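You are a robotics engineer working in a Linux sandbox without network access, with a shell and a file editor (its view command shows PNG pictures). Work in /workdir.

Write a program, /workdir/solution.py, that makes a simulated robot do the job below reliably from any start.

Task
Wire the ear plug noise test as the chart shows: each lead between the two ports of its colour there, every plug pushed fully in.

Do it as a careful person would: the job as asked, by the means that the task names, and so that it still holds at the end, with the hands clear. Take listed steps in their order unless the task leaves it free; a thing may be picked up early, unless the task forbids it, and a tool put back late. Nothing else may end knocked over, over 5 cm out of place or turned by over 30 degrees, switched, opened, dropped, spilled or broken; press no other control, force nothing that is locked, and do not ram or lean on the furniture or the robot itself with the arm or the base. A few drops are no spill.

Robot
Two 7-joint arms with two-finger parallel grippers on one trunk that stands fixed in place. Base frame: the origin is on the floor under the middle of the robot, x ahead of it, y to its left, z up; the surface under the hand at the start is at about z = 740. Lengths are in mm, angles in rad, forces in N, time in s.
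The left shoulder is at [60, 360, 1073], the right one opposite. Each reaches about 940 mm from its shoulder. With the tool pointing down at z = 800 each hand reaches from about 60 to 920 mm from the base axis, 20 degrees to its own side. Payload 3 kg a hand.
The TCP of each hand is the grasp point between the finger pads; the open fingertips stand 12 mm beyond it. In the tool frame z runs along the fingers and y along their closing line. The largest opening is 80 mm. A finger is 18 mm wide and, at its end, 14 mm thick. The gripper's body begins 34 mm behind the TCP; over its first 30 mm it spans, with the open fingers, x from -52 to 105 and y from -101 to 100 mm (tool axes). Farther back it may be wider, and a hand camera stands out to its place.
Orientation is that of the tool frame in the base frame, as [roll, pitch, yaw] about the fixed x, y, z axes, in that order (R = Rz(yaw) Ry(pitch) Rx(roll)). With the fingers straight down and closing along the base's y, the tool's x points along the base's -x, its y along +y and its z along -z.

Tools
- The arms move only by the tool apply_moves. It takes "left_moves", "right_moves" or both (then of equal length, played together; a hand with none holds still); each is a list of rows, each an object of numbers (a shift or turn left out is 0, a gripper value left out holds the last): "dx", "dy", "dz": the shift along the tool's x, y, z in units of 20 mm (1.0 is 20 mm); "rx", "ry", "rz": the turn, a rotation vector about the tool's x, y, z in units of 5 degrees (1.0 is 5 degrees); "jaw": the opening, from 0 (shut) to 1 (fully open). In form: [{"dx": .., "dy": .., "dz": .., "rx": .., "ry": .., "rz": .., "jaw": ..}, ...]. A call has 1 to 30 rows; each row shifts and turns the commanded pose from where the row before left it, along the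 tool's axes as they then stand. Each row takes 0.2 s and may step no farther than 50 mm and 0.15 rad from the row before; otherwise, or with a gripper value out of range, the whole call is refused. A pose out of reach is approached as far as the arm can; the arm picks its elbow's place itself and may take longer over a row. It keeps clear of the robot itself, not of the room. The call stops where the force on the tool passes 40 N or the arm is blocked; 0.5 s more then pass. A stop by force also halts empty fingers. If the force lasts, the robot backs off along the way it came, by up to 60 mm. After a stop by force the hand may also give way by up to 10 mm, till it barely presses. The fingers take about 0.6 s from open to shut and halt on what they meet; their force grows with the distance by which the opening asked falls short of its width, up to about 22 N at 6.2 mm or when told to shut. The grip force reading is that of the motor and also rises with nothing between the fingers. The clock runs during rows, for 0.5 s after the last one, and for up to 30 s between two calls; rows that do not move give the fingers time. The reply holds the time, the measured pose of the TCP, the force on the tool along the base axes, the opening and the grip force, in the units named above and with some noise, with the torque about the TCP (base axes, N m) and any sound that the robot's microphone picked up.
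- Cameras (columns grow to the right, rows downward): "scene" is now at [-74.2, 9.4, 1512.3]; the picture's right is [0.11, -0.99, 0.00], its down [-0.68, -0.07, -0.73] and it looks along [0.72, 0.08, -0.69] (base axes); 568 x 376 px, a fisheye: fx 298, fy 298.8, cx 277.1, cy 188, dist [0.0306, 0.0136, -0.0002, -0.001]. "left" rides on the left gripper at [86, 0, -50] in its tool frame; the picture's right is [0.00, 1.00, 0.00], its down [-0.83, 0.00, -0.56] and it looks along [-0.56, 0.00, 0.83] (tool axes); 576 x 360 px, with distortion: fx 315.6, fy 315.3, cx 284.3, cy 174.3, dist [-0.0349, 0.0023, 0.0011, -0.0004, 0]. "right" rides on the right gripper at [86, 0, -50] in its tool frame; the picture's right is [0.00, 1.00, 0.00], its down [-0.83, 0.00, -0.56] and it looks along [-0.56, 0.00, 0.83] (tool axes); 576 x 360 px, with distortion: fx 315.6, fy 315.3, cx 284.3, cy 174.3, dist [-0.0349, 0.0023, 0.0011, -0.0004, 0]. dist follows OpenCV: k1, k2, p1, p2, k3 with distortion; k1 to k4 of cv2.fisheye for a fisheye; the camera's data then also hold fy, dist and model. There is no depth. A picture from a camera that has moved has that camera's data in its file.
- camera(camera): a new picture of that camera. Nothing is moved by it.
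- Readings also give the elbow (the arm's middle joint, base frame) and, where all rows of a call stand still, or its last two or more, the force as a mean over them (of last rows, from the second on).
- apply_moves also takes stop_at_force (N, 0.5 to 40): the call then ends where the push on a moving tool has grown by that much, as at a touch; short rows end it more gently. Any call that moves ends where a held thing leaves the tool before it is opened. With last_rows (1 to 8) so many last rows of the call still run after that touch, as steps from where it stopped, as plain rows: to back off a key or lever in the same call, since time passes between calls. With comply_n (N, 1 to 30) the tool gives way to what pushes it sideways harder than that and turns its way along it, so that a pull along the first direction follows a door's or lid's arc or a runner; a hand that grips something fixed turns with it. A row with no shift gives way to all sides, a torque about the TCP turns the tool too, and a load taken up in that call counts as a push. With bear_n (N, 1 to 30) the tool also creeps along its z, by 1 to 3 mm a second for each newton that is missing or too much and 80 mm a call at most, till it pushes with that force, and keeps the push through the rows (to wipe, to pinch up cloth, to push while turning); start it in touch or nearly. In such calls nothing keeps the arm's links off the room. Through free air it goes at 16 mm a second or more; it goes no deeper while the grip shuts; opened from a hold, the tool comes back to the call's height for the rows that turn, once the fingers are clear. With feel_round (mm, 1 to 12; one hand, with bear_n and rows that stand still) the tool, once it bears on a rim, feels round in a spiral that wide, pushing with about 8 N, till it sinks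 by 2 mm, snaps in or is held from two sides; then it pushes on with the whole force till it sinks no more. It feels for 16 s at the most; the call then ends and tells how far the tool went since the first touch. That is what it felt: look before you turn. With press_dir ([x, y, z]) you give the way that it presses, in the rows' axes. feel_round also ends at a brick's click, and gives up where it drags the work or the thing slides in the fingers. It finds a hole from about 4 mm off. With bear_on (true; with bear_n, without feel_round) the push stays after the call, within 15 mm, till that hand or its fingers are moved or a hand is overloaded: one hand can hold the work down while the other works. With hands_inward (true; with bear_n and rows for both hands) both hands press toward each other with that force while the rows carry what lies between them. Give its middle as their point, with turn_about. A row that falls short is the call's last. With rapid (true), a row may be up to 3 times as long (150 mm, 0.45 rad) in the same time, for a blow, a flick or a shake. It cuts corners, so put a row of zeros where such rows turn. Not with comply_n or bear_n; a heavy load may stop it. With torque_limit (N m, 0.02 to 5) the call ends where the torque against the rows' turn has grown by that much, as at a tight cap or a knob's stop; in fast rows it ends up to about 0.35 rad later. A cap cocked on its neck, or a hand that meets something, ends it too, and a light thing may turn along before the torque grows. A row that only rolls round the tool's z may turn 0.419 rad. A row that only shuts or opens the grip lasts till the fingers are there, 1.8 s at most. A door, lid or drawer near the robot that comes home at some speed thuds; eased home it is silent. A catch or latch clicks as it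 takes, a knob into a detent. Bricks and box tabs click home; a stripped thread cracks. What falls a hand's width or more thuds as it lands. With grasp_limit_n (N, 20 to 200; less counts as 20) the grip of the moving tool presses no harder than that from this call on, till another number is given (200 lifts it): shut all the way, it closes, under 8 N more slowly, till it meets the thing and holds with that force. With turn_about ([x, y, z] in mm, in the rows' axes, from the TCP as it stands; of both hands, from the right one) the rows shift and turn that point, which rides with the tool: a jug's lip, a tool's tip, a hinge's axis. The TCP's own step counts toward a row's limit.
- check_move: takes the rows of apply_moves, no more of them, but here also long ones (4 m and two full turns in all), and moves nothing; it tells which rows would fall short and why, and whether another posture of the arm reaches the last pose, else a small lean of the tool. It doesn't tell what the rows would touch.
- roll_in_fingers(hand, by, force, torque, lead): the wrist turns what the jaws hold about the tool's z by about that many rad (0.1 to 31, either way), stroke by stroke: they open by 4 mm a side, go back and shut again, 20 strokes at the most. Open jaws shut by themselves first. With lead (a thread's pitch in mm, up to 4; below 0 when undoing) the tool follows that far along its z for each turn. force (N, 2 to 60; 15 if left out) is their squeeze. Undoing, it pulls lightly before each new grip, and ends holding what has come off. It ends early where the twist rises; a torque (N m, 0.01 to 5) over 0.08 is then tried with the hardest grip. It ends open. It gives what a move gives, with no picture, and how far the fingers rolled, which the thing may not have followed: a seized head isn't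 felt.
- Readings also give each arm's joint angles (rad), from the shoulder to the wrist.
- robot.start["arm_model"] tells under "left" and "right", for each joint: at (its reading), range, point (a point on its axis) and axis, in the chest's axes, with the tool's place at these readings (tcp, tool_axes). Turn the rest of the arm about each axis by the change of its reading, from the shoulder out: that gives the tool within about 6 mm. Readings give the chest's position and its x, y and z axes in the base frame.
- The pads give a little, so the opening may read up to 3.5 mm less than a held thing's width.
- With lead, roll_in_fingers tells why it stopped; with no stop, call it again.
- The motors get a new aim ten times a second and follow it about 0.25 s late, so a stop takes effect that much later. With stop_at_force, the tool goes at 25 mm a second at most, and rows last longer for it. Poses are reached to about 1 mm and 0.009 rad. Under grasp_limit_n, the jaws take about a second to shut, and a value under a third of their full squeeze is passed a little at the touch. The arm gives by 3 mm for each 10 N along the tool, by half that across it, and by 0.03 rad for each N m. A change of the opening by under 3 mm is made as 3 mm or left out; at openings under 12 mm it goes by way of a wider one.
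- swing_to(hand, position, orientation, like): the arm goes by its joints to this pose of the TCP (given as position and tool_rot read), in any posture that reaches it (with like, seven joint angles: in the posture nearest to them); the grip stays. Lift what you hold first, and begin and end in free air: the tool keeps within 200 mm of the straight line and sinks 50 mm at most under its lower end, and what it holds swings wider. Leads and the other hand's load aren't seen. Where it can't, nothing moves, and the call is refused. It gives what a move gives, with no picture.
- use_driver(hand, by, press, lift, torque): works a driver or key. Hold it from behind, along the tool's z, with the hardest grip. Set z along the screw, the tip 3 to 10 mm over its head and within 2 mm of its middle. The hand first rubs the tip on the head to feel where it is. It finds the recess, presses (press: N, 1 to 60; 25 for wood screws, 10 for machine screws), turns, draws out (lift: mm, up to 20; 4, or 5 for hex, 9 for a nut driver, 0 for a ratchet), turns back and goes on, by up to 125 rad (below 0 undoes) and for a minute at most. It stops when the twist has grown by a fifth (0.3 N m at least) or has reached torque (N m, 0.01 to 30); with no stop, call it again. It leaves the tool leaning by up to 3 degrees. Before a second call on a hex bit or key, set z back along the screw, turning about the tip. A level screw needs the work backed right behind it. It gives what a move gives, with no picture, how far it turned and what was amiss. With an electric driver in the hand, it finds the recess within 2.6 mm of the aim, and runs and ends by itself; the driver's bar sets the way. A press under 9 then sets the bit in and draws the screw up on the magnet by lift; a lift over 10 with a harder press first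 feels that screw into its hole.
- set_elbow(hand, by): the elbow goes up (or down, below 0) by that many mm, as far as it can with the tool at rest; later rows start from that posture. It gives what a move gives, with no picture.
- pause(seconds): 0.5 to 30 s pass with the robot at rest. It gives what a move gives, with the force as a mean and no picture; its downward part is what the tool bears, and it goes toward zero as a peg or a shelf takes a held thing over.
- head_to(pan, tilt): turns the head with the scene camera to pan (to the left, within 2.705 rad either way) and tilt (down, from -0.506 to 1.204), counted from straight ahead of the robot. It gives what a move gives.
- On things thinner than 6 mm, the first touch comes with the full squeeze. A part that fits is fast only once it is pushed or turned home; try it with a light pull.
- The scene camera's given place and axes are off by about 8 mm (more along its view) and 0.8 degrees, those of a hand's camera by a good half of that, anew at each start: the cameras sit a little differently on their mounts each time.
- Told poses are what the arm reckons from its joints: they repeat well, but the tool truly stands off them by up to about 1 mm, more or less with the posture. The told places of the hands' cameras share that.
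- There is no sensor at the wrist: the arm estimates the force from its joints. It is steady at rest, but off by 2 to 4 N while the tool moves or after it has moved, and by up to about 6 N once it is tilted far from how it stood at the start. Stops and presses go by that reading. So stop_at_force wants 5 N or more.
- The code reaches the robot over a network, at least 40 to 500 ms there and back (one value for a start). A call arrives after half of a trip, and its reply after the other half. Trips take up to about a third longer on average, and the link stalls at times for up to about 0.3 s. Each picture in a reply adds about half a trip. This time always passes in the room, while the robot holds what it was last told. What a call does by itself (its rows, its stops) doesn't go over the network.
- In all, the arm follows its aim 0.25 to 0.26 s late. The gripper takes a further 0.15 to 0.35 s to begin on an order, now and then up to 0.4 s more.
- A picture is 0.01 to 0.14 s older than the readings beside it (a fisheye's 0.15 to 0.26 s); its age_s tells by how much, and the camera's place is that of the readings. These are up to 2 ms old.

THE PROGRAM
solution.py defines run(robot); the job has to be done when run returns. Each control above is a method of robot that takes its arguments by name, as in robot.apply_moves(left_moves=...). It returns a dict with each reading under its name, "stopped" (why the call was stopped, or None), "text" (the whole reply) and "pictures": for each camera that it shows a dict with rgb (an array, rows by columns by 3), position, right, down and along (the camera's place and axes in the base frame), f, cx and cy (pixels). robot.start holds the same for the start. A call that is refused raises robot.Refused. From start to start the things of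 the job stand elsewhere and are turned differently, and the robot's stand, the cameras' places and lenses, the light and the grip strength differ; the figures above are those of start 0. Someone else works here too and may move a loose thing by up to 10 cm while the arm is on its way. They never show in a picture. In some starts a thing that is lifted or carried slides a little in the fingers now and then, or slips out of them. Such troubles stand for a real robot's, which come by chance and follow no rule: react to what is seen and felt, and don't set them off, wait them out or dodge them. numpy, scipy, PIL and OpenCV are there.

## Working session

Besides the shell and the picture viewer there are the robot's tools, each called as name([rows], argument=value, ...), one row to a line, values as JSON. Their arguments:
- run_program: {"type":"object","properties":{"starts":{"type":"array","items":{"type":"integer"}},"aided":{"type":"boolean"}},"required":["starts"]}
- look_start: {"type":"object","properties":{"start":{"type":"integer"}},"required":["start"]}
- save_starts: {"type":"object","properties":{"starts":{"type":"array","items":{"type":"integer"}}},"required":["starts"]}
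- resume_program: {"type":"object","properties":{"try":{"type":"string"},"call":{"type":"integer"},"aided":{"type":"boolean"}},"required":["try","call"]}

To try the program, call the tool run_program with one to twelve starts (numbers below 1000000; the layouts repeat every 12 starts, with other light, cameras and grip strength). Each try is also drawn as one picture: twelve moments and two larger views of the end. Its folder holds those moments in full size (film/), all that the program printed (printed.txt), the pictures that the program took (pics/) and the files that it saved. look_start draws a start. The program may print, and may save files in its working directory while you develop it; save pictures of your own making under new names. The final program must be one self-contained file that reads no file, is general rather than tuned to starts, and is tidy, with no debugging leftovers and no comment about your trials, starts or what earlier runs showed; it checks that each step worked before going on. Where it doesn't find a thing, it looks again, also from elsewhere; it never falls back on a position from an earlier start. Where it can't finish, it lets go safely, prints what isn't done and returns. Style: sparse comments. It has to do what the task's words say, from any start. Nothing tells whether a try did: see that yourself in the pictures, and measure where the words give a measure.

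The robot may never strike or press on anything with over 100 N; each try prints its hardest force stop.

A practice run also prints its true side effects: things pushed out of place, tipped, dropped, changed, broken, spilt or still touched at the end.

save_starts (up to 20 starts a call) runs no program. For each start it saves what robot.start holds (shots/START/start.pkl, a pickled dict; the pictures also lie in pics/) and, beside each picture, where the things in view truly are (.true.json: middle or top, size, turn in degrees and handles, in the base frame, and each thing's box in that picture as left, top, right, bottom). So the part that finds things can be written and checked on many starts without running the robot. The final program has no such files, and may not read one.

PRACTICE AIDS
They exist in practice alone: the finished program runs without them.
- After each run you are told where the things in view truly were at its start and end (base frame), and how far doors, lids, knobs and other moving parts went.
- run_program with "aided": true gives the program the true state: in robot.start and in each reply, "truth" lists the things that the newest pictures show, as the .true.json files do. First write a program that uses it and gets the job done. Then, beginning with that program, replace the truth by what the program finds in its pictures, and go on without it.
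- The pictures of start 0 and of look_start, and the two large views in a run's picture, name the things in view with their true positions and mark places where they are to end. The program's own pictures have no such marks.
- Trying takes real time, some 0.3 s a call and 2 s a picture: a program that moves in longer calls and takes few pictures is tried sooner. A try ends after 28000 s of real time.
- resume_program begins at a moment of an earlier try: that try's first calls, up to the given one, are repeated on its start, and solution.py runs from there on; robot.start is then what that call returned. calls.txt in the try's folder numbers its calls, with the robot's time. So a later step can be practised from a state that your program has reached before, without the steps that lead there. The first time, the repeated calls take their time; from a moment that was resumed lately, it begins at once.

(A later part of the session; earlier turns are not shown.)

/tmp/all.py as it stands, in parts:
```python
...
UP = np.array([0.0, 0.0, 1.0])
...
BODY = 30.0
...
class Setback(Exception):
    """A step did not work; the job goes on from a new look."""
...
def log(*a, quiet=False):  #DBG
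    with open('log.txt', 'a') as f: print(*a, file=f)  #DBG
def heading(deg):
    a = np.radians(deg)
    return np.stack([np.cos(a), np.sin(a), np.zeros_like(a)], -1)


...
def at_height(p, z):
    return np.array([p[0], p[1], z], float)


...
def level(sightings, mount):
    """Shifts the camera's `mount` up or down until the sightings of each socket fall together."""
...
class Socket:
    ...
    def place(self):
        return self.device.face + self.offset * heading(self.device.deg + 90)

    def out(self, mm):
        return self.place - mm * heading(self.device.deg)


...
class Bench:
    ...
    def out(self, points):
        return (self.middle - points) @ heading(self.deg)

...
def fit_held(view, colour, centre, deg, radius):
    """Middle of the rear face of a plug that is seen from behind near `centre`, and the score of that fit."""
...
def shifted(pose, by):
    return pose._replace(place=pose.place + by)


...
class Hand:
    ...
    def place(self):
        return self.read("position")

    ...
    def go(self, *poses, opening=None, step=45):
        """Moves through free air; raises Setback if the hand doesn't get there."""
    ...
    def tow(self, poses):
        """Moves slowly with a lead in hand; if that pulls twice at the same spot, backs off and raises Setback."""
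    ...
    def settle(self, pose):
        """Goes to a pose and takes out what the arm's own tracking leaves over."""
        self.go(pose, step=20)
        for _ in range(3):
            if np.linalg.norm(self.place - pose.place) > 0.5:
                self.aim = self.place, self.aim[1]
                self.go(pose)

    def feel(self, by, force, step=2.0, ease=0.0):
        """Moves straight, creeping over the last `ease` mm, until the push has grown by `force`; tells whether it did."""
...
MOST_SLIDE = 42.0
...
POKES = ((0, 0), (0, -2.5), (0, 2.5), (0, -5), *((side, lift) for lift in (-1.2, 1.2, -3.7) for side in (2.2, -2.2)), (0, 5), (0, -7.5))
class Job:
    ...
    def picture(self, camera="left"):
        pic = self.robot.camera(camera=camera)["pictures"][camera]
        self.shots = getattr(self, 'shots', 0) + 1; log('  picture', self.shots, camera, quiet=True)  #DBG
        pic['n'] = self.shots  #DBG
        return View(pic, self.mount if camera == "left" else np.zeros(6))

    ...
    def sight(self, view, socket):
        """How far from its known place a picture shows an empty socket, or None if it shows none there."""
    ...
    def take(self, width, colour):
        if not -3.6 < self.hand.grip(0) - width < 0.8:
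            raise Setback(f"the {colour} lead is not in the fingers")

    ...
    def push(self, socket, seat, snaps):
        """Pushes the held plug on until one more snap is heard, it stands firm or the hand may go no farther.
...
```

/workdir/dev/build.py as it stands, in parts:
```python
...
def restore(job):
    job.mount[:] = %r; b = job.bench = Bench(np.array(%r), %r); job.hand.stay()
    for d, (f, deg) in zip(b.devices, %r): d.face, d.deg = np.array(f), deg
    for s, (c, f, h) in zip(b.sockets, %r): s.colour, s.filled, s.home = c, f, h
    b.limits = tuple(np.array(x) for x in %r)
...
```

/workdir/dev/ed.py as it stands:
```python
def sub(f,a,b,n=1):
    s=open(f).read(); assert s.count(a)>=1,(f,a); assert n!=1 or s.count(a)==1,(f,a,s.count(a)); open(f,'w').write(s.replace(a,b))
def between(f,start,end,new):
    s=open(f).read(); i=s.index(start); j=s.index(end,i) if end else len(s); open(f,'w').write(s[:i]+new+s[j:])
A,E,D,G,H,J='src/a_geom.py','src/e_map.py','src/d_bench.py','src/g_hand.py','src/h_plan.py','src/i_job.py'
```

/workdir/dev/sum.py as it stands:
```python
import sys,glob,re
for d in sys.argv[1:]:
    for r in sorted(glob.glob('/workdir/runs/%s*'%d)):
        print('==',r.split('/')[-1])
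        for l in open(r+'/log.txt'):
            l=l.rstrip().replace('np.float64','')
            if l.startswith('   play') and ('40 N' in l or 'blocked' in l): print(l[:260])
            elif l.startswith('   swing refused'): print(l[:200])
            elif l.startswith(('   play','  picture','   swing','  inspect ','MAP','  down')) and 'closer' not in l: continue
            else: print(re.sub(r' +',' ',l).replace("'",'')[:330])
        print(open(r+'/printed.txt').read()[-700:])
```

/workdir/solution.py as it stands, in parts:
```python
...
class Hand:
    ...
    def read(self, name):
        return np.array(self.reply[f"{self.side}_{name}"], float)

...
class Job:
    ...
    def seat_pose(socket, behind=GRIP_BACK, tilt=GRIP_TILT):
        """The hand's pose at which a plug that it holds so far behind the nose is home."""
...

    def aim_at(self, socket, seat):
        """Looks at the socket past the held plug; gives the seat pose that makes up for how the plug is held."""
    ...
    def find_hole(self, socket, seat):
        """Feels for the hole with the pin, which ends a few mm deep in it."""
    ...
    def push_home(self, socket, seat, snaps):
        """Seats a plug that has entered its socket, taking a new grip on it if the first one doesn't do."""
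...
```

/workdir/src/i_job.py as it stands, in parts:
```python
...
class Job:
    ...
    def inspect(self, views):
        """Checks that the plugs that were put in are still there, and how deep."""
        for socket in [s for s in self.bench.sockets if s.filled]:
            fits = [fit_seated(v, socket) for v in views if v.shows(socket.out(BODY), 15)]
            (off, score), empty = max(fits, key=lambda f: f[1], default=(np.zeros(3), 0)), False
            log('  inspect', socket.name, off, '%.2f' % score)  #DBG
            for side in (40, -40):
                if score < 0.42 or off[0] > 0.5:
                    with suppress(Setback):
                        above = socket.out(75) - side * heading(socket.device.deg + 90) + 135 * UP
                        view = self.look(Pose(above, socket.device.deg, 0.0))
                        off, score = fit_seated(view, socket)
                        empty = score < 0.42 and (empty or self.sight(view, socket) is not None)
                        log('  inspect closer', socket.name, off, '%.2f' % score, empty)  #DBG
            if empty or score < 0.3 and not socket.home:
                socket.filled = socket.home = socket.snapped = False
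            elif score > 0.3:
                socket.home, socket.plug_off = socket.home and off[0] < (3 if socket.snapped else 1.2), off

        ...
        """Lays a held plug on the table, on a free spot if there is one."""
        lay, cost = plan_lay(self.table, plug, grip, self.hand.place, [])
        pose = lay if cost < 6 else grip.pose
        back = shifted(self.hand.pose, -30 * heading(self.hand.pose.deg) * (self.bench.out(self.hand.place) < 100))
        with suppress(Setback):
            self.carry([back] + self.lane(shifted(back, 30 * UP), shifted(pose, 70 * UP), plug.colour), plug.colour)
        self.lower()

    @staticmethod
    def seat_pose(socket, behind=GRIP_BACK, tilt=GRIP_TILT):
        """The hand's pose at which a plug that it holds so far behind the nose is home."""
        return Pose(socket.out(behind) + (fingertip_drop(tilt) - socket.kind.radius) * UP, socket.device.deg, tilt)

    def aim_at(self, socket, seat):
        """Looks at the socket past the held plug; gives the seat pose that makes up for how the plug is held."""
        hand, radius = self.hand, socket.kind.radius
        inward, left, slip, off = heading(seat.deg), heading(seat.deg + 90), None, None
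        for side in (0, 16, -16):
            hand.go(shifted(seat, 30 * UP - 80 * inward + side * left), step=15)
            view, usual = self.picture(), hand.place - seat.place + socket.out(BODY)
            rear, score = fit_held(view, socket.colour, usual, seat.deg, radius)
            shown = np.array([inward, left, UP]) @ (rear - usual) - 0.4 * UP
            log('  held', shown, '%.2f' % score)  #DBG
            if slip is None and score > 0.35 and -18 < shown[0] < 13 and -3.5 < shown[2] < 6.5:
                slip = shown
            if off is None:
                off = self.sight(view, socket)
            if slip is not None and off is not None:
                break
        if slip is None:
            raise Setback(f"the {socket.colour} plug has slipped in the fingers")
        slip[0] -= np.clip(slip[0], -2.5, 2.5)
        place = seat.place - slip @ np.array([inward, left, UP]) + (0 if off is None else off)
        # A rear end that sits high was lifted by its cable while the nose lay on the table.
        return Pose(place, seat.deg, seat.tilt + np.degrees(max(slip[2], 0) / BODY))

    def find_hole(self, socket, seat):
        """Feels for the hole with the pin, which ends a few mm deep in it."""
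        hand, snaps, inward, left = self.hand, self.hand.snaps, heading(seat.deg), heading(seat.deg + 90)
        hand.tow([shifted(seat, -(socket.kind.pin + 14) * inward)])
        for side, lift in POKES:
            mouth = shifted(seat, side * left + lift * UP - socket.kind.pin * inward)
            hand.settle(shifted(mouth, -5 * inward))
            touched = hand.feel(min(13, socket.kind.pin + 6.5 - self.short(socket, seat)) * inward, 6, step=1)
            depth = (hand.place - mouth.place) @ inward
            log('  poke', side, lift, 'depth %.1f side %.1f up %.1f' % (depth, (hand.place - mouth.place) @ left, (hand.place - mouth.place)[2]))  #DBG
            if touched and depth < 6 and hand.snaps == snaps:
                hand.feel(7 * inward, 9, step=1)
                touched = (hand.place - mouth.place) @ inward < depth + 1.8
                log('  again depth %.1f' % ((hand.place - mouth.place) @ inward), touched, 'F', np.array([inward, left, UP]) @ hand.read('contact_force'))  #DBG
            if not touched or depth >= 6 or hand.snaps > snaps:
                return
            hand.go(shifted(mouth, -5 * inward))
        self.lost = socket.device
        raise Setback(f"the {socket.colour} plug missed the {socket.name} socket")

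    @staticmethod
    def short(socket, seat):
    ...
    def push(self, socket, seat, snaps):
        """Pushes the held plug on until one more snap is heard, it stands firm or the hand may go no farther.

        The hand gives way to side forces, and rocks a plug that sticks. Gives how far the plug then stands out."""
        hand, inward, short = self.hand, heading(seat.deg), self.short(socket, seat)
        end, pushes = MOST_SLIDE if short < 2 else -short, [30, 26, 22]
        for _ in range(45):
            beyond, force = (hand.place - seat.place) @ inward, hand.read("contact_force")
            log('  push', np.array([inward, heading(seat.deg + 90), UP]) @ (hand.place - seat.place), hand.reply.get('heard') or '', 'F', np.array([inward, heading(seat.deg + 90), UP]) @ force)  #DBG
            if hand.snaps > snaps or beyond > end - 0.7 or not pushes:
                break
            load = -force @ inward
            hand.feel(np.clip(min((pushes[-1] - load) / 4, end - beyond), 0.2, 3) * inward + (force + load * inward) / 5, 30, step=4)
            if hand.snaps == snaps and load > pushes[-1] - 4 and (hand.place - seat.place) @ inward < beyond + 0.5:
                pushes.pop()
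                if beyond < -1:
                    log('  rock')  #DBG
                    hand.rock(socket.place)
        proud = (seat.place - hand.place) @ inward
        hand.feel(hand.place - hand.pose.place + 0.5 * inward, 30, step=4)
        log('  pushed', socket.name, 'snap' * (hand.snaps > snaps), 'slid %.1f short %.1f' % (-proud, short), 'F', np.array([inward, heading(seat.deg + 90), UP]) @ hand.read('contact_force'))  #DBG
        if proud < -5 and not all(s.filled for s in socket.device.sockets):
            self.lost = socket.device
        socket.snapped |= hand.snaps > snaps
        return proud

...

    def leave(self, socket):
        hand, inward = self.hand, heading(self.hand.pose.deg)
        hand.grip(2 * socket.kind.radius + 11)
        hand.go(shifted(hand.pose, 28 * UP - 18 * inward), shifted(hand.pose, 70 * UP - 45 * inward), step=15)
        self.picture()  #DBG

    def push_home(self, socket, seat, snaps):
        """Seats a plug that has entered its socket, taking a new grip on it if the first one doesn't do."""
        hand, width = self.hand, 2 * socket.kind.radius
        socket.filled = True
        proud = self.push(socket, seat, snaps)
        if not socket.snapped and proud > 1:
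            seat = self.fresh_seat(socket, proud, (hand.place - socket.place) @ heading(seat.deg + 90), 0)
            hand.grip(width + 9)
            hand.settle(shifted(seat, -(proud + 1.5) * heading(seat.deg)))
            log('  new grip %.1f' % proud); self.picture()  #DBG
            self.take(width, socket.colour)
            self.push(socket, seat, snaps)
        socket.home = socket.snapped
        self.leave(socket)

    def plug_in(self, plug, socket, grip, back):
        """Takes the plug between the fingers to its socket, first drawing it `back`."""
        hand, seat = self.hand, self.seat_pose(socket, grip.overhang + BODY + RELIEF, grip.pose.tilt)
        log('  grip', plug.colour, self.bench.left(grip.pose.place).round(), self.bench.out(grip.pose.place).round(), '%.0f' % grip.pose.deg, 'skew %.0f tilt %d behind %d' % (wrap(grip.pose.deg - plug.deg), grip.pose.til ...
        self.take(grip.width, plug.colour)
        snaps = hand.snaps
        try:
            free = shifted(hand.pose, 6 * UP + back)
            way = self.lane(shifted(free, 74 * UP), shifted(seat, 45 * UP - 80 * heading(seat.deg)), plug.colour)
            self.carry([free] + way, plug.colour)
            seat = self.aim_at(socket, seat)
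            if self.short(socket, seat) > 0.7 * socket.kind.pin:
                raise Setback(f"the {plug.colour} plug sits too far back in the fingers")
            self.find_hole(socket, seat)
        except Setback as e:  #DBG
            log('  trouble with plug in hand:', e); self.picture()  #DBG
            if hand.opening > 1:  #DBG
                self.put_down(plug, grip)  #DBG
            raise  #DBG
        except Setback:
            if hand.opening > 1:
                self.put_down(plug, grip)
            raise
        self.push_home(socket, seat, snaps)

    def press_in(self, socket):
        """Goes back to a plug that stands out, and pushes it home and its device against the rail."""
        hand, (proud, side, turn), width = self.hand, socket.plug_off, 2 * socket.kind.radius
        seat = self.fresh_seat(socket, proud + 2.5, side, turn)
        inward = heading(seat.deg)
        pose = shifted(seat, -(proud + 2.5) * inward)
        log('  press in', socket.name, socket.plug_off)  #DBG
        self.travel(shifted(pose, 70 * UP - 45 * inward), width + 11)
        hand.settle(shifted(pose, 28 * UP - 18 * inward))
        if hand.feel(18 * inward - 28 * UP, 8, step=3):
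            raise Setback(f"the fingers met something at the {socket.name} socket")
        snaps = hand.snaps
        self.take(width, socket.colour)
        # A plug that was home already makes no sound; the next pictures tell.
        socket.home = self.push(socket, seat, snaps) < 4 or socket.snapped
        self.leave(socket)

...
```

View /tmp/m.png

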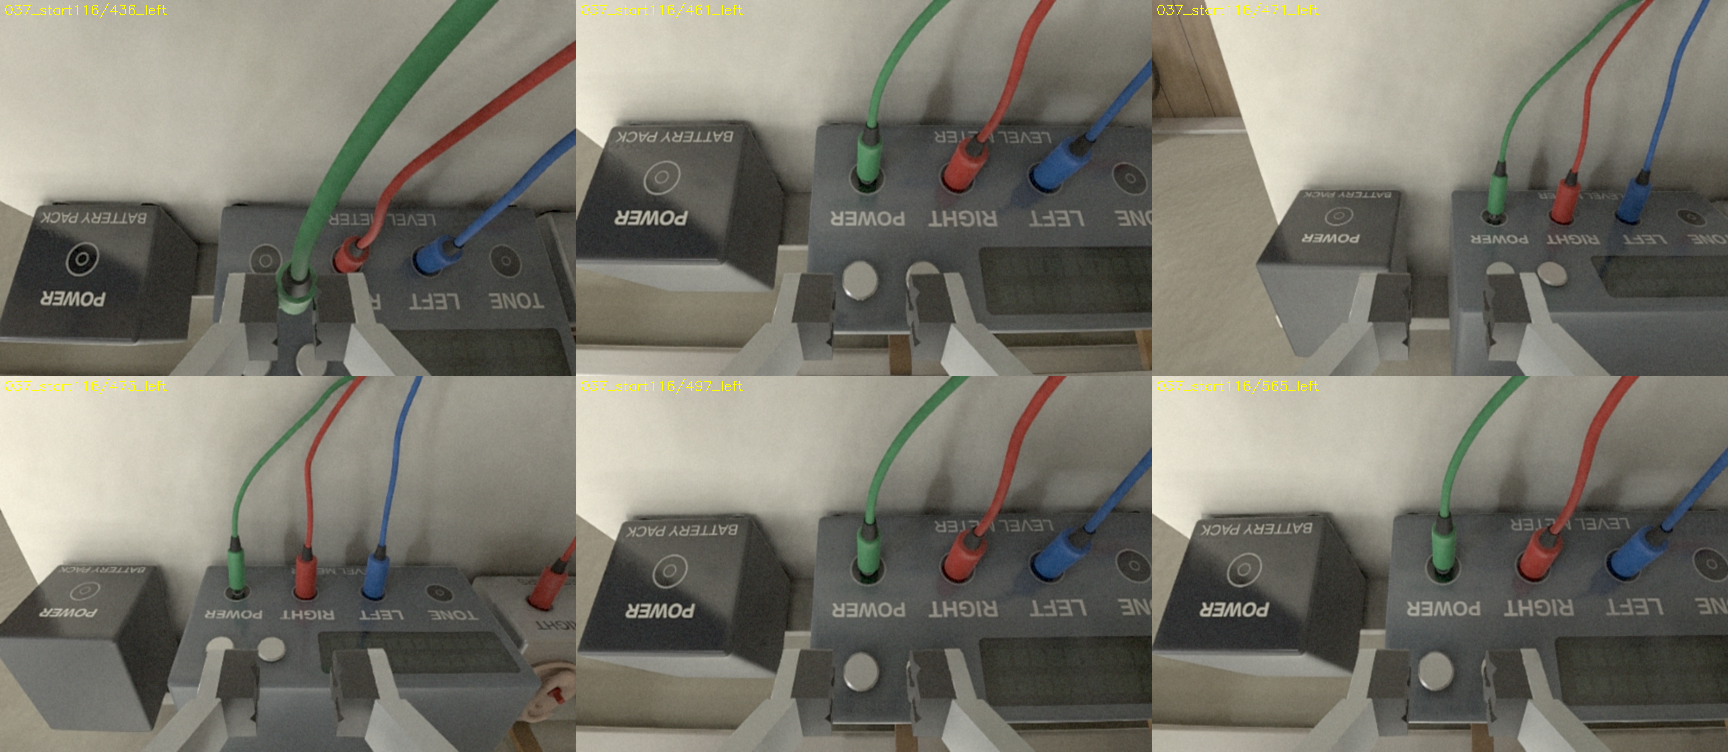

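```bash
cd /workdir; cat > /tmp/t.py <<'EOF'
import glob,re,sys,numpy as np
rows=[]
for pre in ('031','037'):
  for r in sorted(glob.glob('/workdir/runs/%s*'%pre)):
    cur=None
    for l in open(r+'/log.txt'):
        l=l.strip(); nums=[float(x) for x in re.findall(r'-?\d+\.?\d*',l)]
        if l.startswith('grip '): cur=dict(run=r.split('/')[-1].replace('start',''),c=l.split()[1],held=[],push=[],behind=nums[5],tilt=nums[4],skew=nums[3],pre=pre,rg=False,pk=0)
        elif cur is None: continue
        elif l.startswith('held'): cur['held'].append(nums)
        elif l.startswith('poke'): cur['pk']+=1
        elif l.startswith('push ['): cur['push'].append(nums)
        elif l.startswith('pushed'):
            if 'snap' in l:
                H=[h for h in cur['held'] if h[3]>.35 and -18<h[0]<13 and -3.5<h[2]<6.5]; h=H[-1] if pre=='031' else H[0]
                comp=h[0]-np.clip(h[0],-2.5,2.5); p=cur['push'][-1]
                rows.append((h[0],comp-p[0],h[1],p[1],h[2],p[2],h[3],cur['run'],cur['c'],cur['behind'],cur['skew'],cur['pk'],[x[0] for x in cur['held']]))
            cur=None
rows.sort()
for r in rows:
    if abs(r[0])>3.6 or abs(r[1])>4: print('meas %5.1f real %5.1f | y %4.1f %4.1f | z %4.1f %4.1f | sc %.2f'%r[:7],*r[7:])
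A=np.array([r[:7] for r in rows if abs(r[0])<=3.6]); print(len(rows),A.mean(0).round(2),A.std(0).round(2)); print(np.corrcoef(A.T).round(2))
EOF
python3 /tmp/t.py
```

```text
meas  -7.4 real  -1.0 | y  1.3  0.8 | z  0.3 -0.3 | sc 0.64 037_110 yellow 27.0 0.0 1 [-7.4]
meas  -7.1 real   0.7 | y -0.0 -0.3 | z -0.8  0.4 | sc 0.54 037_109 yellow 27.0 0.0 1 [-7.1]
meas  -6.2 real  -3.4 | y  1.2  0.7 | z  1.2  0.3 | sc 0.61 037_110 red 21.0 -29.0 1 [-6.2, -5.3, -5.0]
meas  -6.2 real  -1.7 | y -0.3 -0.6 | z  1.7 -0.2 | sc 0.65 037_116 yellow 27.0 0.0 1 [-6.2, -5.0]
meas  -6.2 real  -1.6 | y -0.6  1.5 | z  2.1 -0.6 | sc 0.70 031_106 green 27.0 0.0 1 [-5.8, -6.2]
meas  -6.2 real  -1.0 | y  0.2  0.2 | z -0.4  0.5 | sc 0.67 037_109 yellow 27.0 0.0 1 [-6.2]
meas  -6.1 real   0.0 | y -0.4  0.7 | z  3.1  1.1 | sc 0.60 037_114 green 27.0 0.0 3 [-6.1]
meas  -5.8 real  -1.0 | y  1.0  0.0 | z  0.2  0.3 | sc 0.75 031_101 yellow 27.0 0.0 1 [-5.8]
meas  -5.7 real  -0.3 | y  1.2  0.0 | z  0.3  0.2 | sc 0.69 037_108 yellow 27.0 0.0 1 [-5.7, -4.6, -6.2]
meas  -5.5 real   0.4 | y -1.1  0.3 | z  0.8 -0.2 | sc 0.77 031_103 green 27.0 0.0 1 [-5.0, -5.5]
meas  -5.4 real  -0.6 | y  1.2 -0.3 | z  2.5  1.2 | sc 0.51 037_108 red 27.0 0.0 1 [-5.4, -4.6, -4.6]
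meas  -5.1 real  -2.1 | y  1.0  0.6 | z  0.5  0.1 | sc 0.69 031_87 yellow 27.0 0.0 1 [-5.1]
meas  -4.8 real   1.1 | y -2.3 -0.1 | z  0.9 -0.9 | sc 0.73 031_103 yellow 27.0 46.0 1 [-5.3, -4.8]
meas  -4.6 real  -3.2 | y -1.8  0.7 | z  0.1 -0.1 | sc 0.63 037_113 green 27.0 0.0 1 [-4.6, -5.3, -5.4]
meas  -4.3 real  -2.4 | y  0.9  0.0 | z -0.1 -0.2 | sc 0.68 037_110 green 27.0 -13.0 1 [-4.3]
meas  -4.3 real  -0.8 | y -1.2  0.5 | z  0.4  0.2 | sc 0.65 031_97 yellow 27.0 0.0 1 [-4.1, -4.3]
meas  -4.2 real  -1.6 | y  0.8 -0.0 | z  0.5 -0.1 | sc 0.74 031_105 yellow 27.0 0.0 1 [-4.2]
meas  -4.1 real  -0.5 | y  0.9 -0.6 | z  2.5 -0.4 | sc 0.67 031_101 blue 27.0 0.0 3 [-4.1]
meas  -3.9 real  -0.9 | y  0.9 -0.1 | z -0.5 -0.9 | sc 0.67 037_115 green 27.0 0.0 1 [-3.9, -4.6]
meas  -3.9 real   0.2 | y -2.0  0.7 | z  1.0 -0.5 | sc 0.71 037_113 yellow 27.0 0.0 1 [-3.9, -2.1]
meas  -3.9 real   1.2 | y -2.0 -0.3 | z  1.7  0.1 | sc 0.42 037_111 green 27.0 -19.0 1 [22.1, -3.9]
meas  -3.8 real  -1.1 | y  0.9  0.3 | z  2.9  1.2 | sc 0.56 031_98 green 27.0 -46.0 3 [-3.8]
meas  -3.7 real  -2.8 | y  0.8 -0.2 | z -0.9 -0.1 | sc 0.68 031_105 red 27.0 -41.0 1 [-3.7]
meas  -3.7 real  -1.9 | y  0.7  0.4 | z -0.7 -0.6 | sc 0.72 037_115 yellow 27.0 50.0 1 [-3.7, -4.6]
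meas  -3.7 real  -0.2 | y  0.3  0.7 | z  1.0 -0.4 | sc 0.61 031_98 yellow 27.0 0.0 1 [-3.7]
meas   0.3 real  -9.4 | y -1.8 -3.7 | z  0.5  0.5 | sc 0.71 037_113 red 21.0 0.0 1 [0.3, 0.6]
meas   3.7 real   1.6 | y  0.2  0.1 | z -2.2 -0.5 | sc 0.59 037_109 red 27.0 0.0 1 [3.7]
meas   4.0 real   2.9 | y  0.8  0.1 | z -0.9 -1.3 | sc 0.63 037_115 blue 27.0 40.0 1 [4.0, 3.4, 3.0]
meas   4.4 real   0.2 | y -1.0  1.0 | z  0.5 -0.7 | sc 0.75 031_106 red 27.0 -34.0 1 [4.4]
meas   4.6 real   5.2 | y  0.7 -0.2 | z  1.1 -0.1 | sc 0.67 031_87 blue 21.0 29.0 1 [4.6]
meas   4.7 real   2.6 | y  1.0  0.3 | z  0.1  0.4 | sc 0.67 031_105 blue 27.0 43.0 1 [5.1, 4.7]
meas   5.5 real   4.8 | y  0.4  0.6 | z  1.4  0.0 | sc 0.72 031_92 blue 27.0 52.0 1 [5.5]
meas   5.6 real   3.4 | y -1.4  0.9 | z  3.5 -0.6 | sc 0.52 031_106 yellow 27.0 62.0 1 [5.6]
meas   6.2 real   4.3 | y  1.4  0.6 | z -0.0  0.5 | sc 0.51 037_108 blue 27.0 -18.0 1 [6.2]
meas   7.1 real  -2.0 | y  0.4  0.8 | z -2.6 -0.4 | sc 0.41 037_114 yellow 27.0 -23.0 1 [7.1, 0.7, -7.1]
meas   9.5 real   3.7 | y -1.0  0.7 | z  1.1  0.0 | sc 0.70 031_106 blue 27.0 -41.0 1 [9.5]
meas   9.8 real   5.4 | y  1.2  0.3 | z  0.9 -1.0 | sc 0.45 031_87 green 27.0 -8.0 1 [9.8]
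meas  10.2 real   2.0 | y  0.6  0.4 | z -2.1 -2.0 | sc 0.64 037_109 red 27.0 76.0 4 [10.2, 9.2, 10.2]
meas  11.0 real   6.4 | y  0.6 -0.0 | z -0.2 -0.1 | sc 0.57 031_87 green 27.0 5.0 1 [11.0]
meas  11.7 real   7.3 | y -0.3 -0.3 | z  1.5 -1.4 | sc 0.83 031_102 red 27.0 56.0 1 [11.7]
meas  12.6 real   7.5 | y -1.7  0.1 | z -0.9 -2.6 | sc 0.54 037_111 green 27.0 4.0 2 [12.6]
meas  12.6 real  10.0 | y  1.2 -0.0 | z  0.7 -0.4 | sc 0.60 037_108 red 27.0 4.0 1 [12.6]
151 [-0.42  0.14  0.16  0.17  0.07 -0.41  0.68] [1.64 1.49 1.   0.57 0.96 0.66 0.08]
[[ 1.    0.15  0.02 -0.04 -0.23 -0.03  0.03]
 [ 0.15  1.    0.13  0.35 -0.02  0.02  0.07]
 [ 0.02  0.13  1.    0.16 -0.15 -0.05  0.01]
 [-0.04  0.35  0.16  1.   -0.03  0.   -0.09]
 [-0.23 -0.02 -0.15 -0.03  1.    0.29 -0.12]
 [-0.03  0.02 -0.05  0.    0.29  1.   -0.04]
 [ 0.03  0.07  0.01 -0.09 -0.12 -0.04  1.  ]]
```

```bash
cd /workdir; show(){ python3 dev/sum.py $1 | grep -v "push back\|shut in" | awk "/$2/{c++} c>=1{print; if(/^options/) exit}" | cut -c1-110 | head -${3:-50}; }; show 037_start111 "meter LEFT back" 60; echo; show 037_start113 "speaker INPUT back" 50
```

```text
 grip blue -260.0 104.0 -82 skew 32 tilt 31 behind 27 -> level meter LEFT back 0
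 held [ 9.3 -1.8 2. ] 0.52
 ring off left -0.45 up -0.08 like 0.99 score 0.93
 poke 0 0 depth 3.2 side 0.4 up -0.2
 again depth 3.3 True F [0.5 1.4 0.3]
 poke 0 -2.5 depth 3.9 side 0.2 up -0.8
 again depth 10.8 False F [-1.1 1.1 0.2]
 push [-19.2 0.2 -3.1] F [-1.1 1.1 0.2]
 push [-19. 0.3 -3.1] F [-8.2 -0.1 1.5]
 push [-18.6 0.4 -3. ] F [-15.1 -0.7 0.5]
 push [-18.5 0.2 -3.5] F [-20.2 -2.4 1.6]
 rock
 push [-13.3 -0.5 -1.4] F [-8. -0.8 2.8]
 push [-13.2 -0.4 -1.4] F [-17.1 -1. 5.1]
 push [-12.9 -0.7 -0.9] F [-20.5 -0.3 2. ]
 push [-12.9 -0.7 -0.9] F [-22.7 0.3 2.2]
 push [-11.4 -1.2 -1.4] F [-22.2 -1. 2.1]
 push [-10.3 -1.6 -1.2] F [-24.2 -1.9 2.4]
 rock
 push [-2.6 -2.8 0.9] F [-0.7 -3.7 0.6]
 push [-2.6 -2.8 1. ] F [-7.6 -2.4 1.7]
 push [-2.4 -2.9 1. ] F [-19.1 -3.1 4.1]
 push [-1.2 -3.4 1.2] F [-22.5 -1.9 2.1]
 push [-0.7 -3.4 1.2] F [-25.5 -2.6 2.5]
 push [ 1.4 -4.7 1.1] F [-23.7 -3.6 0.9]
 push [ 2.6 -5.6 1.4] F [-25.8 -2.5 1.2]
 push [ 2.6 -5.6 1.4] F [-26.5 -2. 0.7]
 push [ 2.7 -5.7 1.4] F [-28.7 -1.6 1.2]
 pushed level meter LEFT slid 2.7 short 0.0 F [-3.2 1.9 -0.3]
 inspect closer level meter LEFT [ 3. -7. 3.] 0.63 False
 inspect closer level meter LEFT [ 3.5 -6. 5. ] 0.67 False
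 press in level meter LEFT [ 3.5 -6. 5. ]
 push [-6.1 -0.3 -0.7] F [-0.4 1.8 0.1]
 push [-6.1 -0.1 -0.5] F [-8.5 0.5 0.5]
 push [-4.6 0.1 -0.4] F [-15.8 0. 1.9]
 push [-1.3 0.2 -0.6] F [-9.8 -0.2 0.3]
 push [ 1.3 0.1 -0.5] F [-9.7 1.2 0.6]
 push [ 4.2 0.1 -0.6] snap F [-9.9 -0.8 0.9]
 pushed level meter LEFT snap slid 4.2 short 0.0 F [-2.3 0.1 1.2]
options [(r, 276, 149, 48, 0, 0), (r, -182, 116, -134, 0, 0), (y, -121, 176, -132, 1, 0), (y, 337, 199, 46, 1,

 grip yellow 269.0 166.0 19 skew 0 tilt 31 behind 27 -> speaker INPUT back 0
 held [-3.7 -2.5 0.4] 0.63
 ring off left 0.91 up 0.14 like 0.81 score 0.44
 poke 0 0 depth 0.4 side 0.4 up -0.5
 again depth 1.0 True F [-1.3 -1.5 -0.4]
 poke 0 -2.5 depth -2.3 side 0.0 up 0.7
 again depth 0.6 False F [-1.2 -0.7 0.3]
 push [-13.4 0.1 -1.4] F [-1.2 -0.7 0.3]
 push [-13.3 0.1 -1.3] F [-8.2 -2.7 2.5]
 push [-12.7 0.2 -1.4] F [-13.8 -4.4 2. ]
 push [-11.1 0. -1.4] F [-12.6 -1.6 1. ]
 push [-11. 0.2 -1.3] F [-17.8 -5.5 1.8]
 push [-10.6 -0.4 -1.2] F [-19.1 -3. 0.9]
 rock
 push [-7.9 -0.9 -1.6] F [-16.2 -2.8 0.9]
 push [-7.9 -0.9 -1.5] F [-19.9 -2.2 -0.2]
 push [-7.8 -1.1 -1.5] F [-21.9 -2.3 -0.1]
 push [-7.8 -1. -1.4] F [-25.2 -1.7 0.1]
 rock
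 push [-2. -1.3 -0.7] F [-11.8 2.1 -0.2]
 push [-1.9 -1.2 -0.6] F [-18.1 0.1 1.3]
 push [-1.9 -1. -0.5] F [-24.9 -1.9 2.5]
 push [-1.7 -0.9 -0.5] F [-27.4 -5. 3.2]
 rock
 push [ 4.4 -2.9 0.9] F [-17.1 -3.5 1.2]
 pushed speaker INPUT slid 4.4 short 0.0 F [-2.2 -2.6 -1.4]
 inspect closer speaker INPUT [ 3. -4.5 5. ] 0.62 False
 inspect closer speaker INPUT [ 3. -4. 7.] 0.65 False
 press in speaker INPUT [ 3. -4. 7.]
 push [-6. 1.2 0.8] F [-0.4 1.2 1. ]
 push [-5.9 1.5 0.8] F [-7.5 -1.9 2.2]
 push [-4.8 1.7 0.9] F [-12.5 -3.3 2.7]
 push [-1.1 1.6 0.7] snap F [-8.4 1.3 1.2]
 pushed speaker INPUT snap slid -1.1 short 0.0 F [-1.1 0.5 0.7]
All eight plugs are seated.
```

```bash
cd /workdir; cat dev/callof.py; cat > dev/ins.py <<'EOF'
# ins.py RUN 'socket name' NTH [extra.py] : solution.py that repeats one insertion from before aim_at
import sys,glob,re,pickle,subprocess
run,name,nth=sys.argv[1],sys.argv[2],int(sys.argv[3]); r=glob.glob('/workdir/runs/%s*'%run)[0]
L=open(r+'/log.txt').read().splitlines(); i=[k for k,l in enumerate(L) if l.startswith('  grip ') and '-> '+name+' back' in l][nth]
mp=int(re.search(r'map(\d+)',[l for l in L[:i] if l.startswith('MAP')][-1])[1])
tilt,behind=map(float,re.search(r'tilt (\d+) behind (\d+)',L[i]).groups())
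j=next(k for k in range(i,len(L)) if L[k].startswith('  held')); pic=int(L[j-1].split()[1])
fs=[f for f in sorted(glob.glob(r+'/pics/*.png'),key=lambda f:int(f.split('/')[-1].split('_')[0])) if not f.split('/')[-1].startswith('000')]
subprocess.run(['python3','dev/build.py','resume',run,str(mp)],stdout=subprocess.DEVNULL)
extra=open(sys.argv[4]).read() if len(sys.argv)>4 else ''
open('solution.py','a').write(extra+'''
def log(*a, quiet=False):
    if not quiet: print(*a)
def run(robot):
    job = Job(robot); restore(job); socket = next(s for s in job.bench.sockets if s.name == %r)
    seat = job.seat_pose(socket, %r, %r); snaps = 0
    try:
        seat = job.aim_at(socket, seat); job.find_hole(socket, seat); job.push_home(socket, seat, snaps)
    except Setback as e: print('SETBACK', e)
'''%(name,behind,tilt))
print(r.split('/')[-1],'call',int(subprocess.run(['python3','dev/callof.py',run,str(pic)],capture_output=True,text=True).stdout.split()[0])-1 if 0 else subprocess.run(['python3','dev/callof.py',run,str(pic)],capture_output=True,text=True).stdout)
EOF
python3 dev/ins.py 037_start116 'level meter POWER' 0; python3 dev/ins.py 037_start115 'level meter POWER' 0; python3 dev/ins.py 037_start110 'level meter POWER' 0;  python3 dev/ins.py 037_start108 'test ears RIGHT' 0; python3 dev/ins.py 037_start108 'test ears RIGHT' 1
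```

```text
import sys,glob
r=glob.glob('/workdir/runs/%s*'%sys.argv[1])[0]
c=[l.split() for l in open(r+'/calls.txt') if 'camera' in l]
for n in sys.argv[2:]: print(n,c[int(n)-1])
037_start116 call 65 ['387', '744.8', 's', 'camera']

037_start115 call 77 ['442', '760.9', 's', 'camera']

037_start110 call 80 ['455', '803.5', 's', 'camera']

037_start108 call 53 ['266', '598.1', 's', 'camera']

037_start108 call 79 ['393', '840.9', 's', 'camera']
```

```bash
cd /workdir; cat > /tmp/e3.py <<'EOF'
exec(open('dev/ed.py').read())
sub(J,"        slip[0] -= np.clip(slip[0], -2.5, 2.5)\n","        slip[0] = np.interp(slip[0], (-18, -4.5, 2, 13), (-13.5, 0, 0, 7.7))  # depth is seen poorly\n")
between(J,"    def find_hole(","    @staticmethod\n    def short",'''    def find_hole(self, socket, seat):
        """Feels for the hole with the pin, which ends a few mm deep in it; gives the seat pose for that hole."""
        hand, snaps, inward, left = self.hand, self.hand.snaps, heading(seat.deg), heading(seat.deg + 90)
        hand.tow([shifted(seat, -(socket.kind.pin + 14) * inward)])
        for side, lift in POKES:
            mouth = shifted(seat, side * left + lift * UP - socket.kind.pin * inward)
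            hand.settle(shifted(mouth, -5 * inward))
            touched = hand.feel(min(13, socket.kind.pin + 6.5 - self.short(socket, seat)) * inward, 6, step=1)
            depth = (hand.place - mouth.place) @ inward
            log('  poke', side, lift, 'depth %.1f side %.1f up %.1f' % (depth, (hand.place - mouth.place) @ left, (hand.place - mouth.place)[2]))  #DBG
            if touched and depth < 5 and hand.snaps == snaps:
                hand.feel(7 * inward, 9, step=1)
                touched = (hand.place - mouth.place) @ inward < min(depth + 1.8, 5)
                log('  again depth %.1f' % ((hand.place - mouth.place) @ inward), touched, 'F', np.array([inward, left, UP]) @ hand.read('contact_force'))  #DBG
            if not touched or depth >= 5 or hand.snaps > snaps:
                return shifted(seat, side * left)
            hand.go(shifted(mouth, -5 * inward))
        self.lost = socket.device
        raise Setback(f"the {socket.colour} plug missed the {socket.name} socket")

''')
sub(J,'''        The hand gives way to side forces, and rocks a plug that sticks. Gives how far the plug then stands out."""
        hand, inward, short = self.hand, heading(seat.deg), self.short(socket, seat)
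        end, pushes = MOST_SLIDE if short < 2 else -short, [30, 26, 22]
''','''        The hand gives way to side forces, but keeps the plug level till it is deep enough to be guided,
        and rocks a plug that sticks. Gives how far the plug then stands out."""
        hand, inward, short = self.hand, heading(seat.deg), self.short(socket, seat)
        across, end, pushes = np.array([heading(seat.deg + 90), UP]), MOST_SLIDE if short < 2 else -short, [30, 26, 22]
''')
sub(J,'''            load = -force @ inward
            hand.feel(np.clip(min((pushes[-1] - load) / 4, end - beyond), 0.2, 3) * inward + (force + load * inward) / 5, 30, step=4)
''','''            load, off = -force @ inward, across @ (hand.place - seat.place)
            play = np.array([2.5, np.interp(socket.kind.pin + min(beyond, 0), (9, 21), (0.5, 4))])
            give = np.clip(off + across @ force / 5, -play, play) - off
            hand.feel(np.clip(min((pushes[-1] - load) / 4, end - beyond), 0.2, 3) * inward + give @ across, 30, step=4)
''')
sub(J,'''    def leave(self, socket):''','''    def take_anew(self, socket, seat):
        """Grips a plug that is in its socket; gives the seat pose at which it will be level."""
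        self.take(2 * socket.kind.radius, socket.colour)
        usual = at_height(self.hand.place - seat.place + socket.out(BODY), socket.place[2] - 2)
        rear, score = fit_held(self.picture(), socket.colour, usual, seat.deg, socket.kind.radius)
        droop = np.clip(socket.place[2] + 0.4 - rear[2], 0, 7) if score > 0.4 else 1.5
        log('  droop %.1f' % droop, np.array([heading(seat.deg), heading(seat.deg + 90), UP]) @ (rear - usual), '%.2f' % score)  #DBG
        return seat._replace(place=at_height(seat.place, self.hand.place[2] + droop))

    def leave(self, socket):''')
sub(J,'''            log('  new grip %.1f' % proud); self.picture()  #DBG
            self.take(width, socket.colour)
            self.push(socket, seat, snaps)
''','''            log('  new grip %.1f' % proud)  #DBG
            self.push(socket, self.take_anew(socket, seat), snaps)
''')
sub(J,'''        self.take(width, socket.colour)
        # A plug that was home already makes no sound; the next pictures tell.
        socket.home = self.push(socket, seat, snaps) < 4''','''        # A plug that was home already makes no sound; the next pictures tell.
        socket.home = self.push(socket, self.take_anew(socket, seat), snaps) < 4''')
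sub(J,"            self.find_hole(socket, seat)\n","            seat = self.find_hole(socket, seat)\n")
sub(J,'''                        empty = score < 0.42 and (empty or self.sight(view, socket) is not None)
''','''                        empty = (score < 0.42 or off[0] > socket.kind.pin) and (empty or self.sight(view, socket) is not None)
''')
EOF
python3 /tmp/e3.py; sed -i 's/job.find_hole(socket, seat); job.push_home/seat = job.find_hole(socket, seat); job.push_home/' dev/ins.py; python3 dev/ins.py 037_start116 'level meter POWER' 0; sed -n 383,388p runs/037_start116/calls.txt
```

```text
037_start116 call 65 ['387', '744.8', 's', 'camera']

383 734.7 s apply_moves
384 735.9 s apply_moves
385 743.4 s apply_moves
386 744.5 s apply_moves
387 744.8 s camera
388 746.3 s apply_moves
```

resume_program(try="037_start116", call=386, aided=true)

```text
start 116: the program ran to its end; ended at 771 s after 18 calls; force stops 0; side effects: none; picture: runs/038_start116/film.png
truly, at the start (base frame, mm): yellow lead middle [622.0, 189.0, 743.0]; yellow plug middle [782.0, 357.0, 746.0], turned -41.0 degrees; yellow plug middle [462.0, 21.0, 746.0], turned 132.0 degrees; blue lead middle [645.0, 61.0, 743.0]; blue plug middle [822.0, 223.0, 747.0], turned 132.0 degrees; blue plug middle [470.0, -103.0, 747.0], turned -47.0 degrees; red lead middle [746.0, 122.0, 743.0]; red plug middle [905.0, 302.0, 747.0], turned 137.0 degrees; red plug middle [588.0, -59.0, 747.0], turned -38.0 degrees; green lead middle [666.0, 171.0, 743.0]; green plug middle [828.0, 334.0, 746.0], turned -44.0 degrees; green plug middle [504.0, 9.0, 746.0], turned 134.0 degrees; battery pack middle [568.0, -201.0, 784.0], turned -143.0 degrees; level meter middle [709.0, -65.0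, 799.0], turned -135.0 degrees; wiring chart middle [844.0, -94.0, 934.0], turned -135.0 degrees
truly, at the end (base frame, mm): yellow lead middle [622.0, 190.0, 743.0]; yellow plug middle [463.0, 22.0, 746.0], turned 131.0 degrees; blue lead middle [667.0, 143.0, 758.0]; blue plug middle [686.0, -5.0, 780.0], turned -139.0 degrees; red lead middle [638.0, 112.0, 761.0]; red plug middle [650.0, -43.0, 780.0], turned -135.0 degrees; green lead middle [638.0, 122.0, 750.0]; green plug middle [605.0, -71.0, 779.0], turned -165.0 degrees; level meter middle [710.0, -66.0, 799.0], turned -135.0 degrees; battery pack middle [571.0, -206.0, 784.0], turned -135.0 degrees; wiring chart middle [844.0, -94.0, 934.0], turned -135.0 degrees; test ear block middle [850.0, 66.0, 787.0], turned -135.0 degrees
  held [-1.8 -0.1 -1.3] 0.64
  ring off left 0.08 up 0.27 like 0.71 score 0.57
  held [-1.8  0.1 -1.3] 0.63
  ring off left 0.05 up 0.14 like 0.98 score 0.92
  poke 0 0 depth 4.5 side -0.2 up 0.2
  again depth 6.3 False F [-0.6 -0.8 -3. ]
  push [-3.7 -0.3  0.1]  F [-0.6 -0.8 -3. ]
  push [-3.5 -0.2 -0.3]  F [-10.9  -1.2  -1.1]
  push [-2.2 -0.3 -1.2]  F [-15.   -1.5  -1.4]
  push [ 0.5 -0.3 -0.9] snap F [-10.   -0.6  -4.1]
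  pushed level meter POWER snap slid 0.5 short 0.0 F [-2.6 -1.1 -4.7]
```

```bash
cd /workdir; echo "POKES = ((0,-2.5),(0,0))" > /tmp/x1.py; python3 dev/ins.py 037_start116 'level meter POWER' 0 /tmp/x1.py
```

```text
037_start116 call 65 ['387', '744.8', 's', 'camera']
```

resume_program(try="037_start116", call=386)

```text
start 116: the program ran to its end; ended at 772 s after 19 calls; force stops 0; side effects: none; picture: runs/039_start116/film.png
truly, at the start (base frame, mm): yellow lead middle [622.0, 189.0, 743.0]; yellow plug middle [782.0, 357.0, 746.0], turned -41.0 degrees; yellow plug middle [462.0, 21.0, 746.0], turned 132.0 degrees; blue lead middle [645.0, 61.0, 743.0]; blue plug middle [822.0, 223.0, 747.0], turned 132.0 degrees; blue plug middle [470.0, -103.0, 747.0], turned -47.0 degrees; red lead middle [746.0, 122.0, 743.0]; red plug middle [905.0, 302.0, 747.0], turned 137.0 degrees; red plug middle [588.0, -59.0, 747.0], turned -38.0 degrees; green lead middle [666.0, 171.0, 743.0]; green plug middle [828.0, 334.0, 746.0], turned -44.0 degrees; green plug middle [504.0, 9.0, 746.0], turned 134.0 degrees; battery pack middle [568.0, -201.0, 784.0], turned -143.0 degrees; level meter middle [709.0, -65.0, 799.0], turned -135.0 degrees; wiring chart middle [844.0, -94.0, 934.0], turned -135.0 degrees
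truly, at the end (base frame, mm): yellow lead middle [622.0, 190.0, 743.0]; yellow plug middle [463.0, 22.0, 746.0], turned 130.0 degrees; blue lead middle [668.0, 143.0, 758.0]; blue plug middle [686.0, -5.0, 780.0], turned -139.0 degrees; red lead middle [638.0, 112.0, 761.0]; red plug middle [650.0, -43.0, 780.0], turned -135.0 degrees; green lead middle [638.0, 121.0, 751.0]; green plug middle [606.0, -72.0, 781.0], turned -13.0 degrees; level meter middle [710.0, -66.0, 799.0], turned -135.0 degrees; battery pack middle [571.0, -206.0, 784.0], turned -135.0 degrees; wiring chart middle [844.0, -94.0, 934.0], turned -135.0 degrees; test ear block middle [850.0, 66.0, 787.0], turned -135.0 degrees
  held [-1.2 -0.  -1.3] 0.64
  ring off left 0.21 up 0.41 like 0.67 score 0.57
  held [-1.8  0.1 -1.6] 0.64
  ring off left -0.02 up 0.08 like 0.98 score 0.96
  poke 0 -2.5 depth 4.3 side -0.1 up 0.0
  again depth 6.2 False F [-1.3 -1.8 -3.3]
  push [-3.8  0.2 -3.2]  F [-1.3 -1.8 -3.3]
  push [-3.7  0.2 -2.8]  F [-9.6 -2.3 -5.9]
  push [-2.7 -0.1 -1.1]  F [-13.4  -1.1  -6.1]
  push [-1.8  0.   0. ]  F [-16.5  -1.2  -5.1]
  push [ 1.9 -0.3  1.1] snap F [-9.7 -0.6 -4.7]
  pushed level meter POWER snap slid 1.9 short 0.0 F [-1.8 -1.2 -5. ]
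```

```bash
cd /workdir; cat > /tmp/x2.py <<'EOF'
POKES = ((0,-2.5),(0,0))
_push = Job.push
def push(self, socket, seat, snaps):
    Job.push = _push
    return (seat.place - self.hand.place) @ heading(seat.deg)
Job.push = push
EOF
python3 dev/ins.py 037_start116 'level meter POWER' 0 /tmp/x2.py
```

```text
037_start116 call 65 ['387', '744.8', 's', 'camera']
```

resume_program(try="037_start116", call=386)

```text
start 116: the program ran to its end; ended at 792 s after 31 calls; force stops 0; side effects: none; picture: runs/040_start116/film.png
truly, at the start (base frame, mm): yellow lead middle [622.0, 189.0, 743.0]; yellow plug middle [782.0, 357.0, 746.0], turned -41.0 degrees; yellow plug middle [462.0, 21.0, 746.0], turned 132.0 degrees; blue lead middle [645.0, 61.0, 743.0]; blue plug middle [822.0, 223.0, 747.0], turned 132.0 degrees; blue plug middle [470.0, -103.0, 747.0], turned -47.0 degrees; red lead middle [746.0, 122.0, 743.0]; red plug middle [905.0, 302.0, 747.0], turned 137.0 degrees; red plug middle [588.0, -59.0, 747.0], turned -38.0 degrees; green lead middle [666.0, 171.0, 743.0]; green plug middle [828.0, 334.0, 746.0], turned -44.0 degrees; green plug middle [504.0, 9.0, 746.0], turned 134.0 degrees; battery pack middle [568.0, -201.0, 784.0], turned -143.0 degrees; level meter middle [709.0, -65.0, 799.0], turned -135.0 degrees; wiring chart middle [844.0, -94.0, 934.0], turned -135.0 degrees
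truly, at the end (base frame, mm): yellow lead middle [622.0, 190.0, 743.0]; yellow plug middle [463.0, 22.0, 746.0], turned 131.0 degrees; blue lead middle [667.0, 143.0, 758.0]; blue plug middle [686.0, -5.0, 780.0], turned -138.0 degrees; red lead middle [638.0, 112.0, 761.0]; red plug middle [650.0, -43.0, 780.0], turned -135.0 degrees; green lead middle [636.0, 123.0, 749.0]; green plug middle [603.0, -69.0, 778.0], turned 111.0 degrees; level meter middle [710.0, -66.0, 799.0], turned -135.0 degrees; battery pack middle [571.0, -206.0, 784.0], turned -135.0 degrees; wiring chart middle [844.0, -94.0, 934.0], turned -135.0 degrees
  held [-0.9 -0.1 -1.4] 0.64
  ring off left 0.21 up 0.41 like 0.67 score 0.57
  held [-1.8  0.2 -1.2] 0.64
  ring off left 0.06 up 0.11 like 0.99 score 0.95
  poke 0 -2.5 depth 4.0 side 0.1 up -0.2
  again depth 5.9 False F [-2.5 -1.5 -1.4]
  new grip 4.1
  droop 0.0 [-1.8  0.   3.5] 0.58
  push [-5.7 -0.1  0. ]  F [-0.9 -1.3 -1.8]
  push [-5.6 -0.1 -0.3]  F [-8.6 -1.5  0.6]
  push [-5.1 -0.1 -2.1]  F [-16.9  -2.3   0.7]
  push [-4.9 -0.2 -2.2]  F [-18.8  -0.5  -2.6]
  rock
  push [-3.  -0.4 -0.7]  F [-13.9   0.2  -2.7]
  push [-2.4 -0.4 -0.7]  F [-23.    0.1  -2.7]
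  rock
  push [ 0.7 -0.6 -0.4]  F [-18.5  -0.   -1.2]
  push [ 1.4 -0.6 -0.4]  F [-24.5   0.2   0.6]
  push [ 2.5 -0.2 -0.3]  F [-24.1   0.1   0.7]
  push [ 4.  -0.4 -0.3]  F [-25.   -0.3  -0.8]
  push [ 4.9 -0.5 -0.3]  F [-28.4  -0.6   0.9]
  push [ 4.9 -0.5 -0.3]  F [-28.6  -0.5   0.3]
  pushed level meter POWER  slid 4.9 short 0.0 F [-2.7  0.9 -0.2]
```

```bash
cd /workdir; ls runs/040_start116/pics; cat runs/040_start116/calls.txt | tail -22 | head -12; python3 - <<'EOF'
import cv2,glob,numpy as np
fs=sorted(glob.glob('/workdir/runs/040_start116/pics/*left.png'))
ims=[cv2.resize(cv2.imread(f)[200:360,210:380],None,fx=3,fy=3,interpolation=cv2.INTER_CUBIC) for f in fs[-4:]]
cv2.imwrite('/tmp/m.png',np.clip(np.hstack(ims)*1.4,0,255).astype(np.uint8)); print(fs[-4:])
EOF
```

```text
437_left.json
437_left.png
439_left.json
439_left.png
449_left.json
449_left.png
467_left.json
467_left.png
396 760.8 s apply_moves
397 761.9 s apply_moves
398 762.9 s apply_moves
399 764.4 s apply_moves
400 764.7 s camera
401 766.1 s apply_moves
402 767.2 s apply_moves
403 768.2 s apply_moves
404 769.3 s apply_moves
405 774.2 s apply_moves
406 775.2 s apply_moves
407 776.3 s apply_moves
['/workdir/runs/040_start116/pics/437_left.png', '/workdir/runs/040_start116/pics/439_left.png', '/workdir/runs/040_start116/pics/449_left.png', '/workdir/runs/040_start116/pics/467_left.png']
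```

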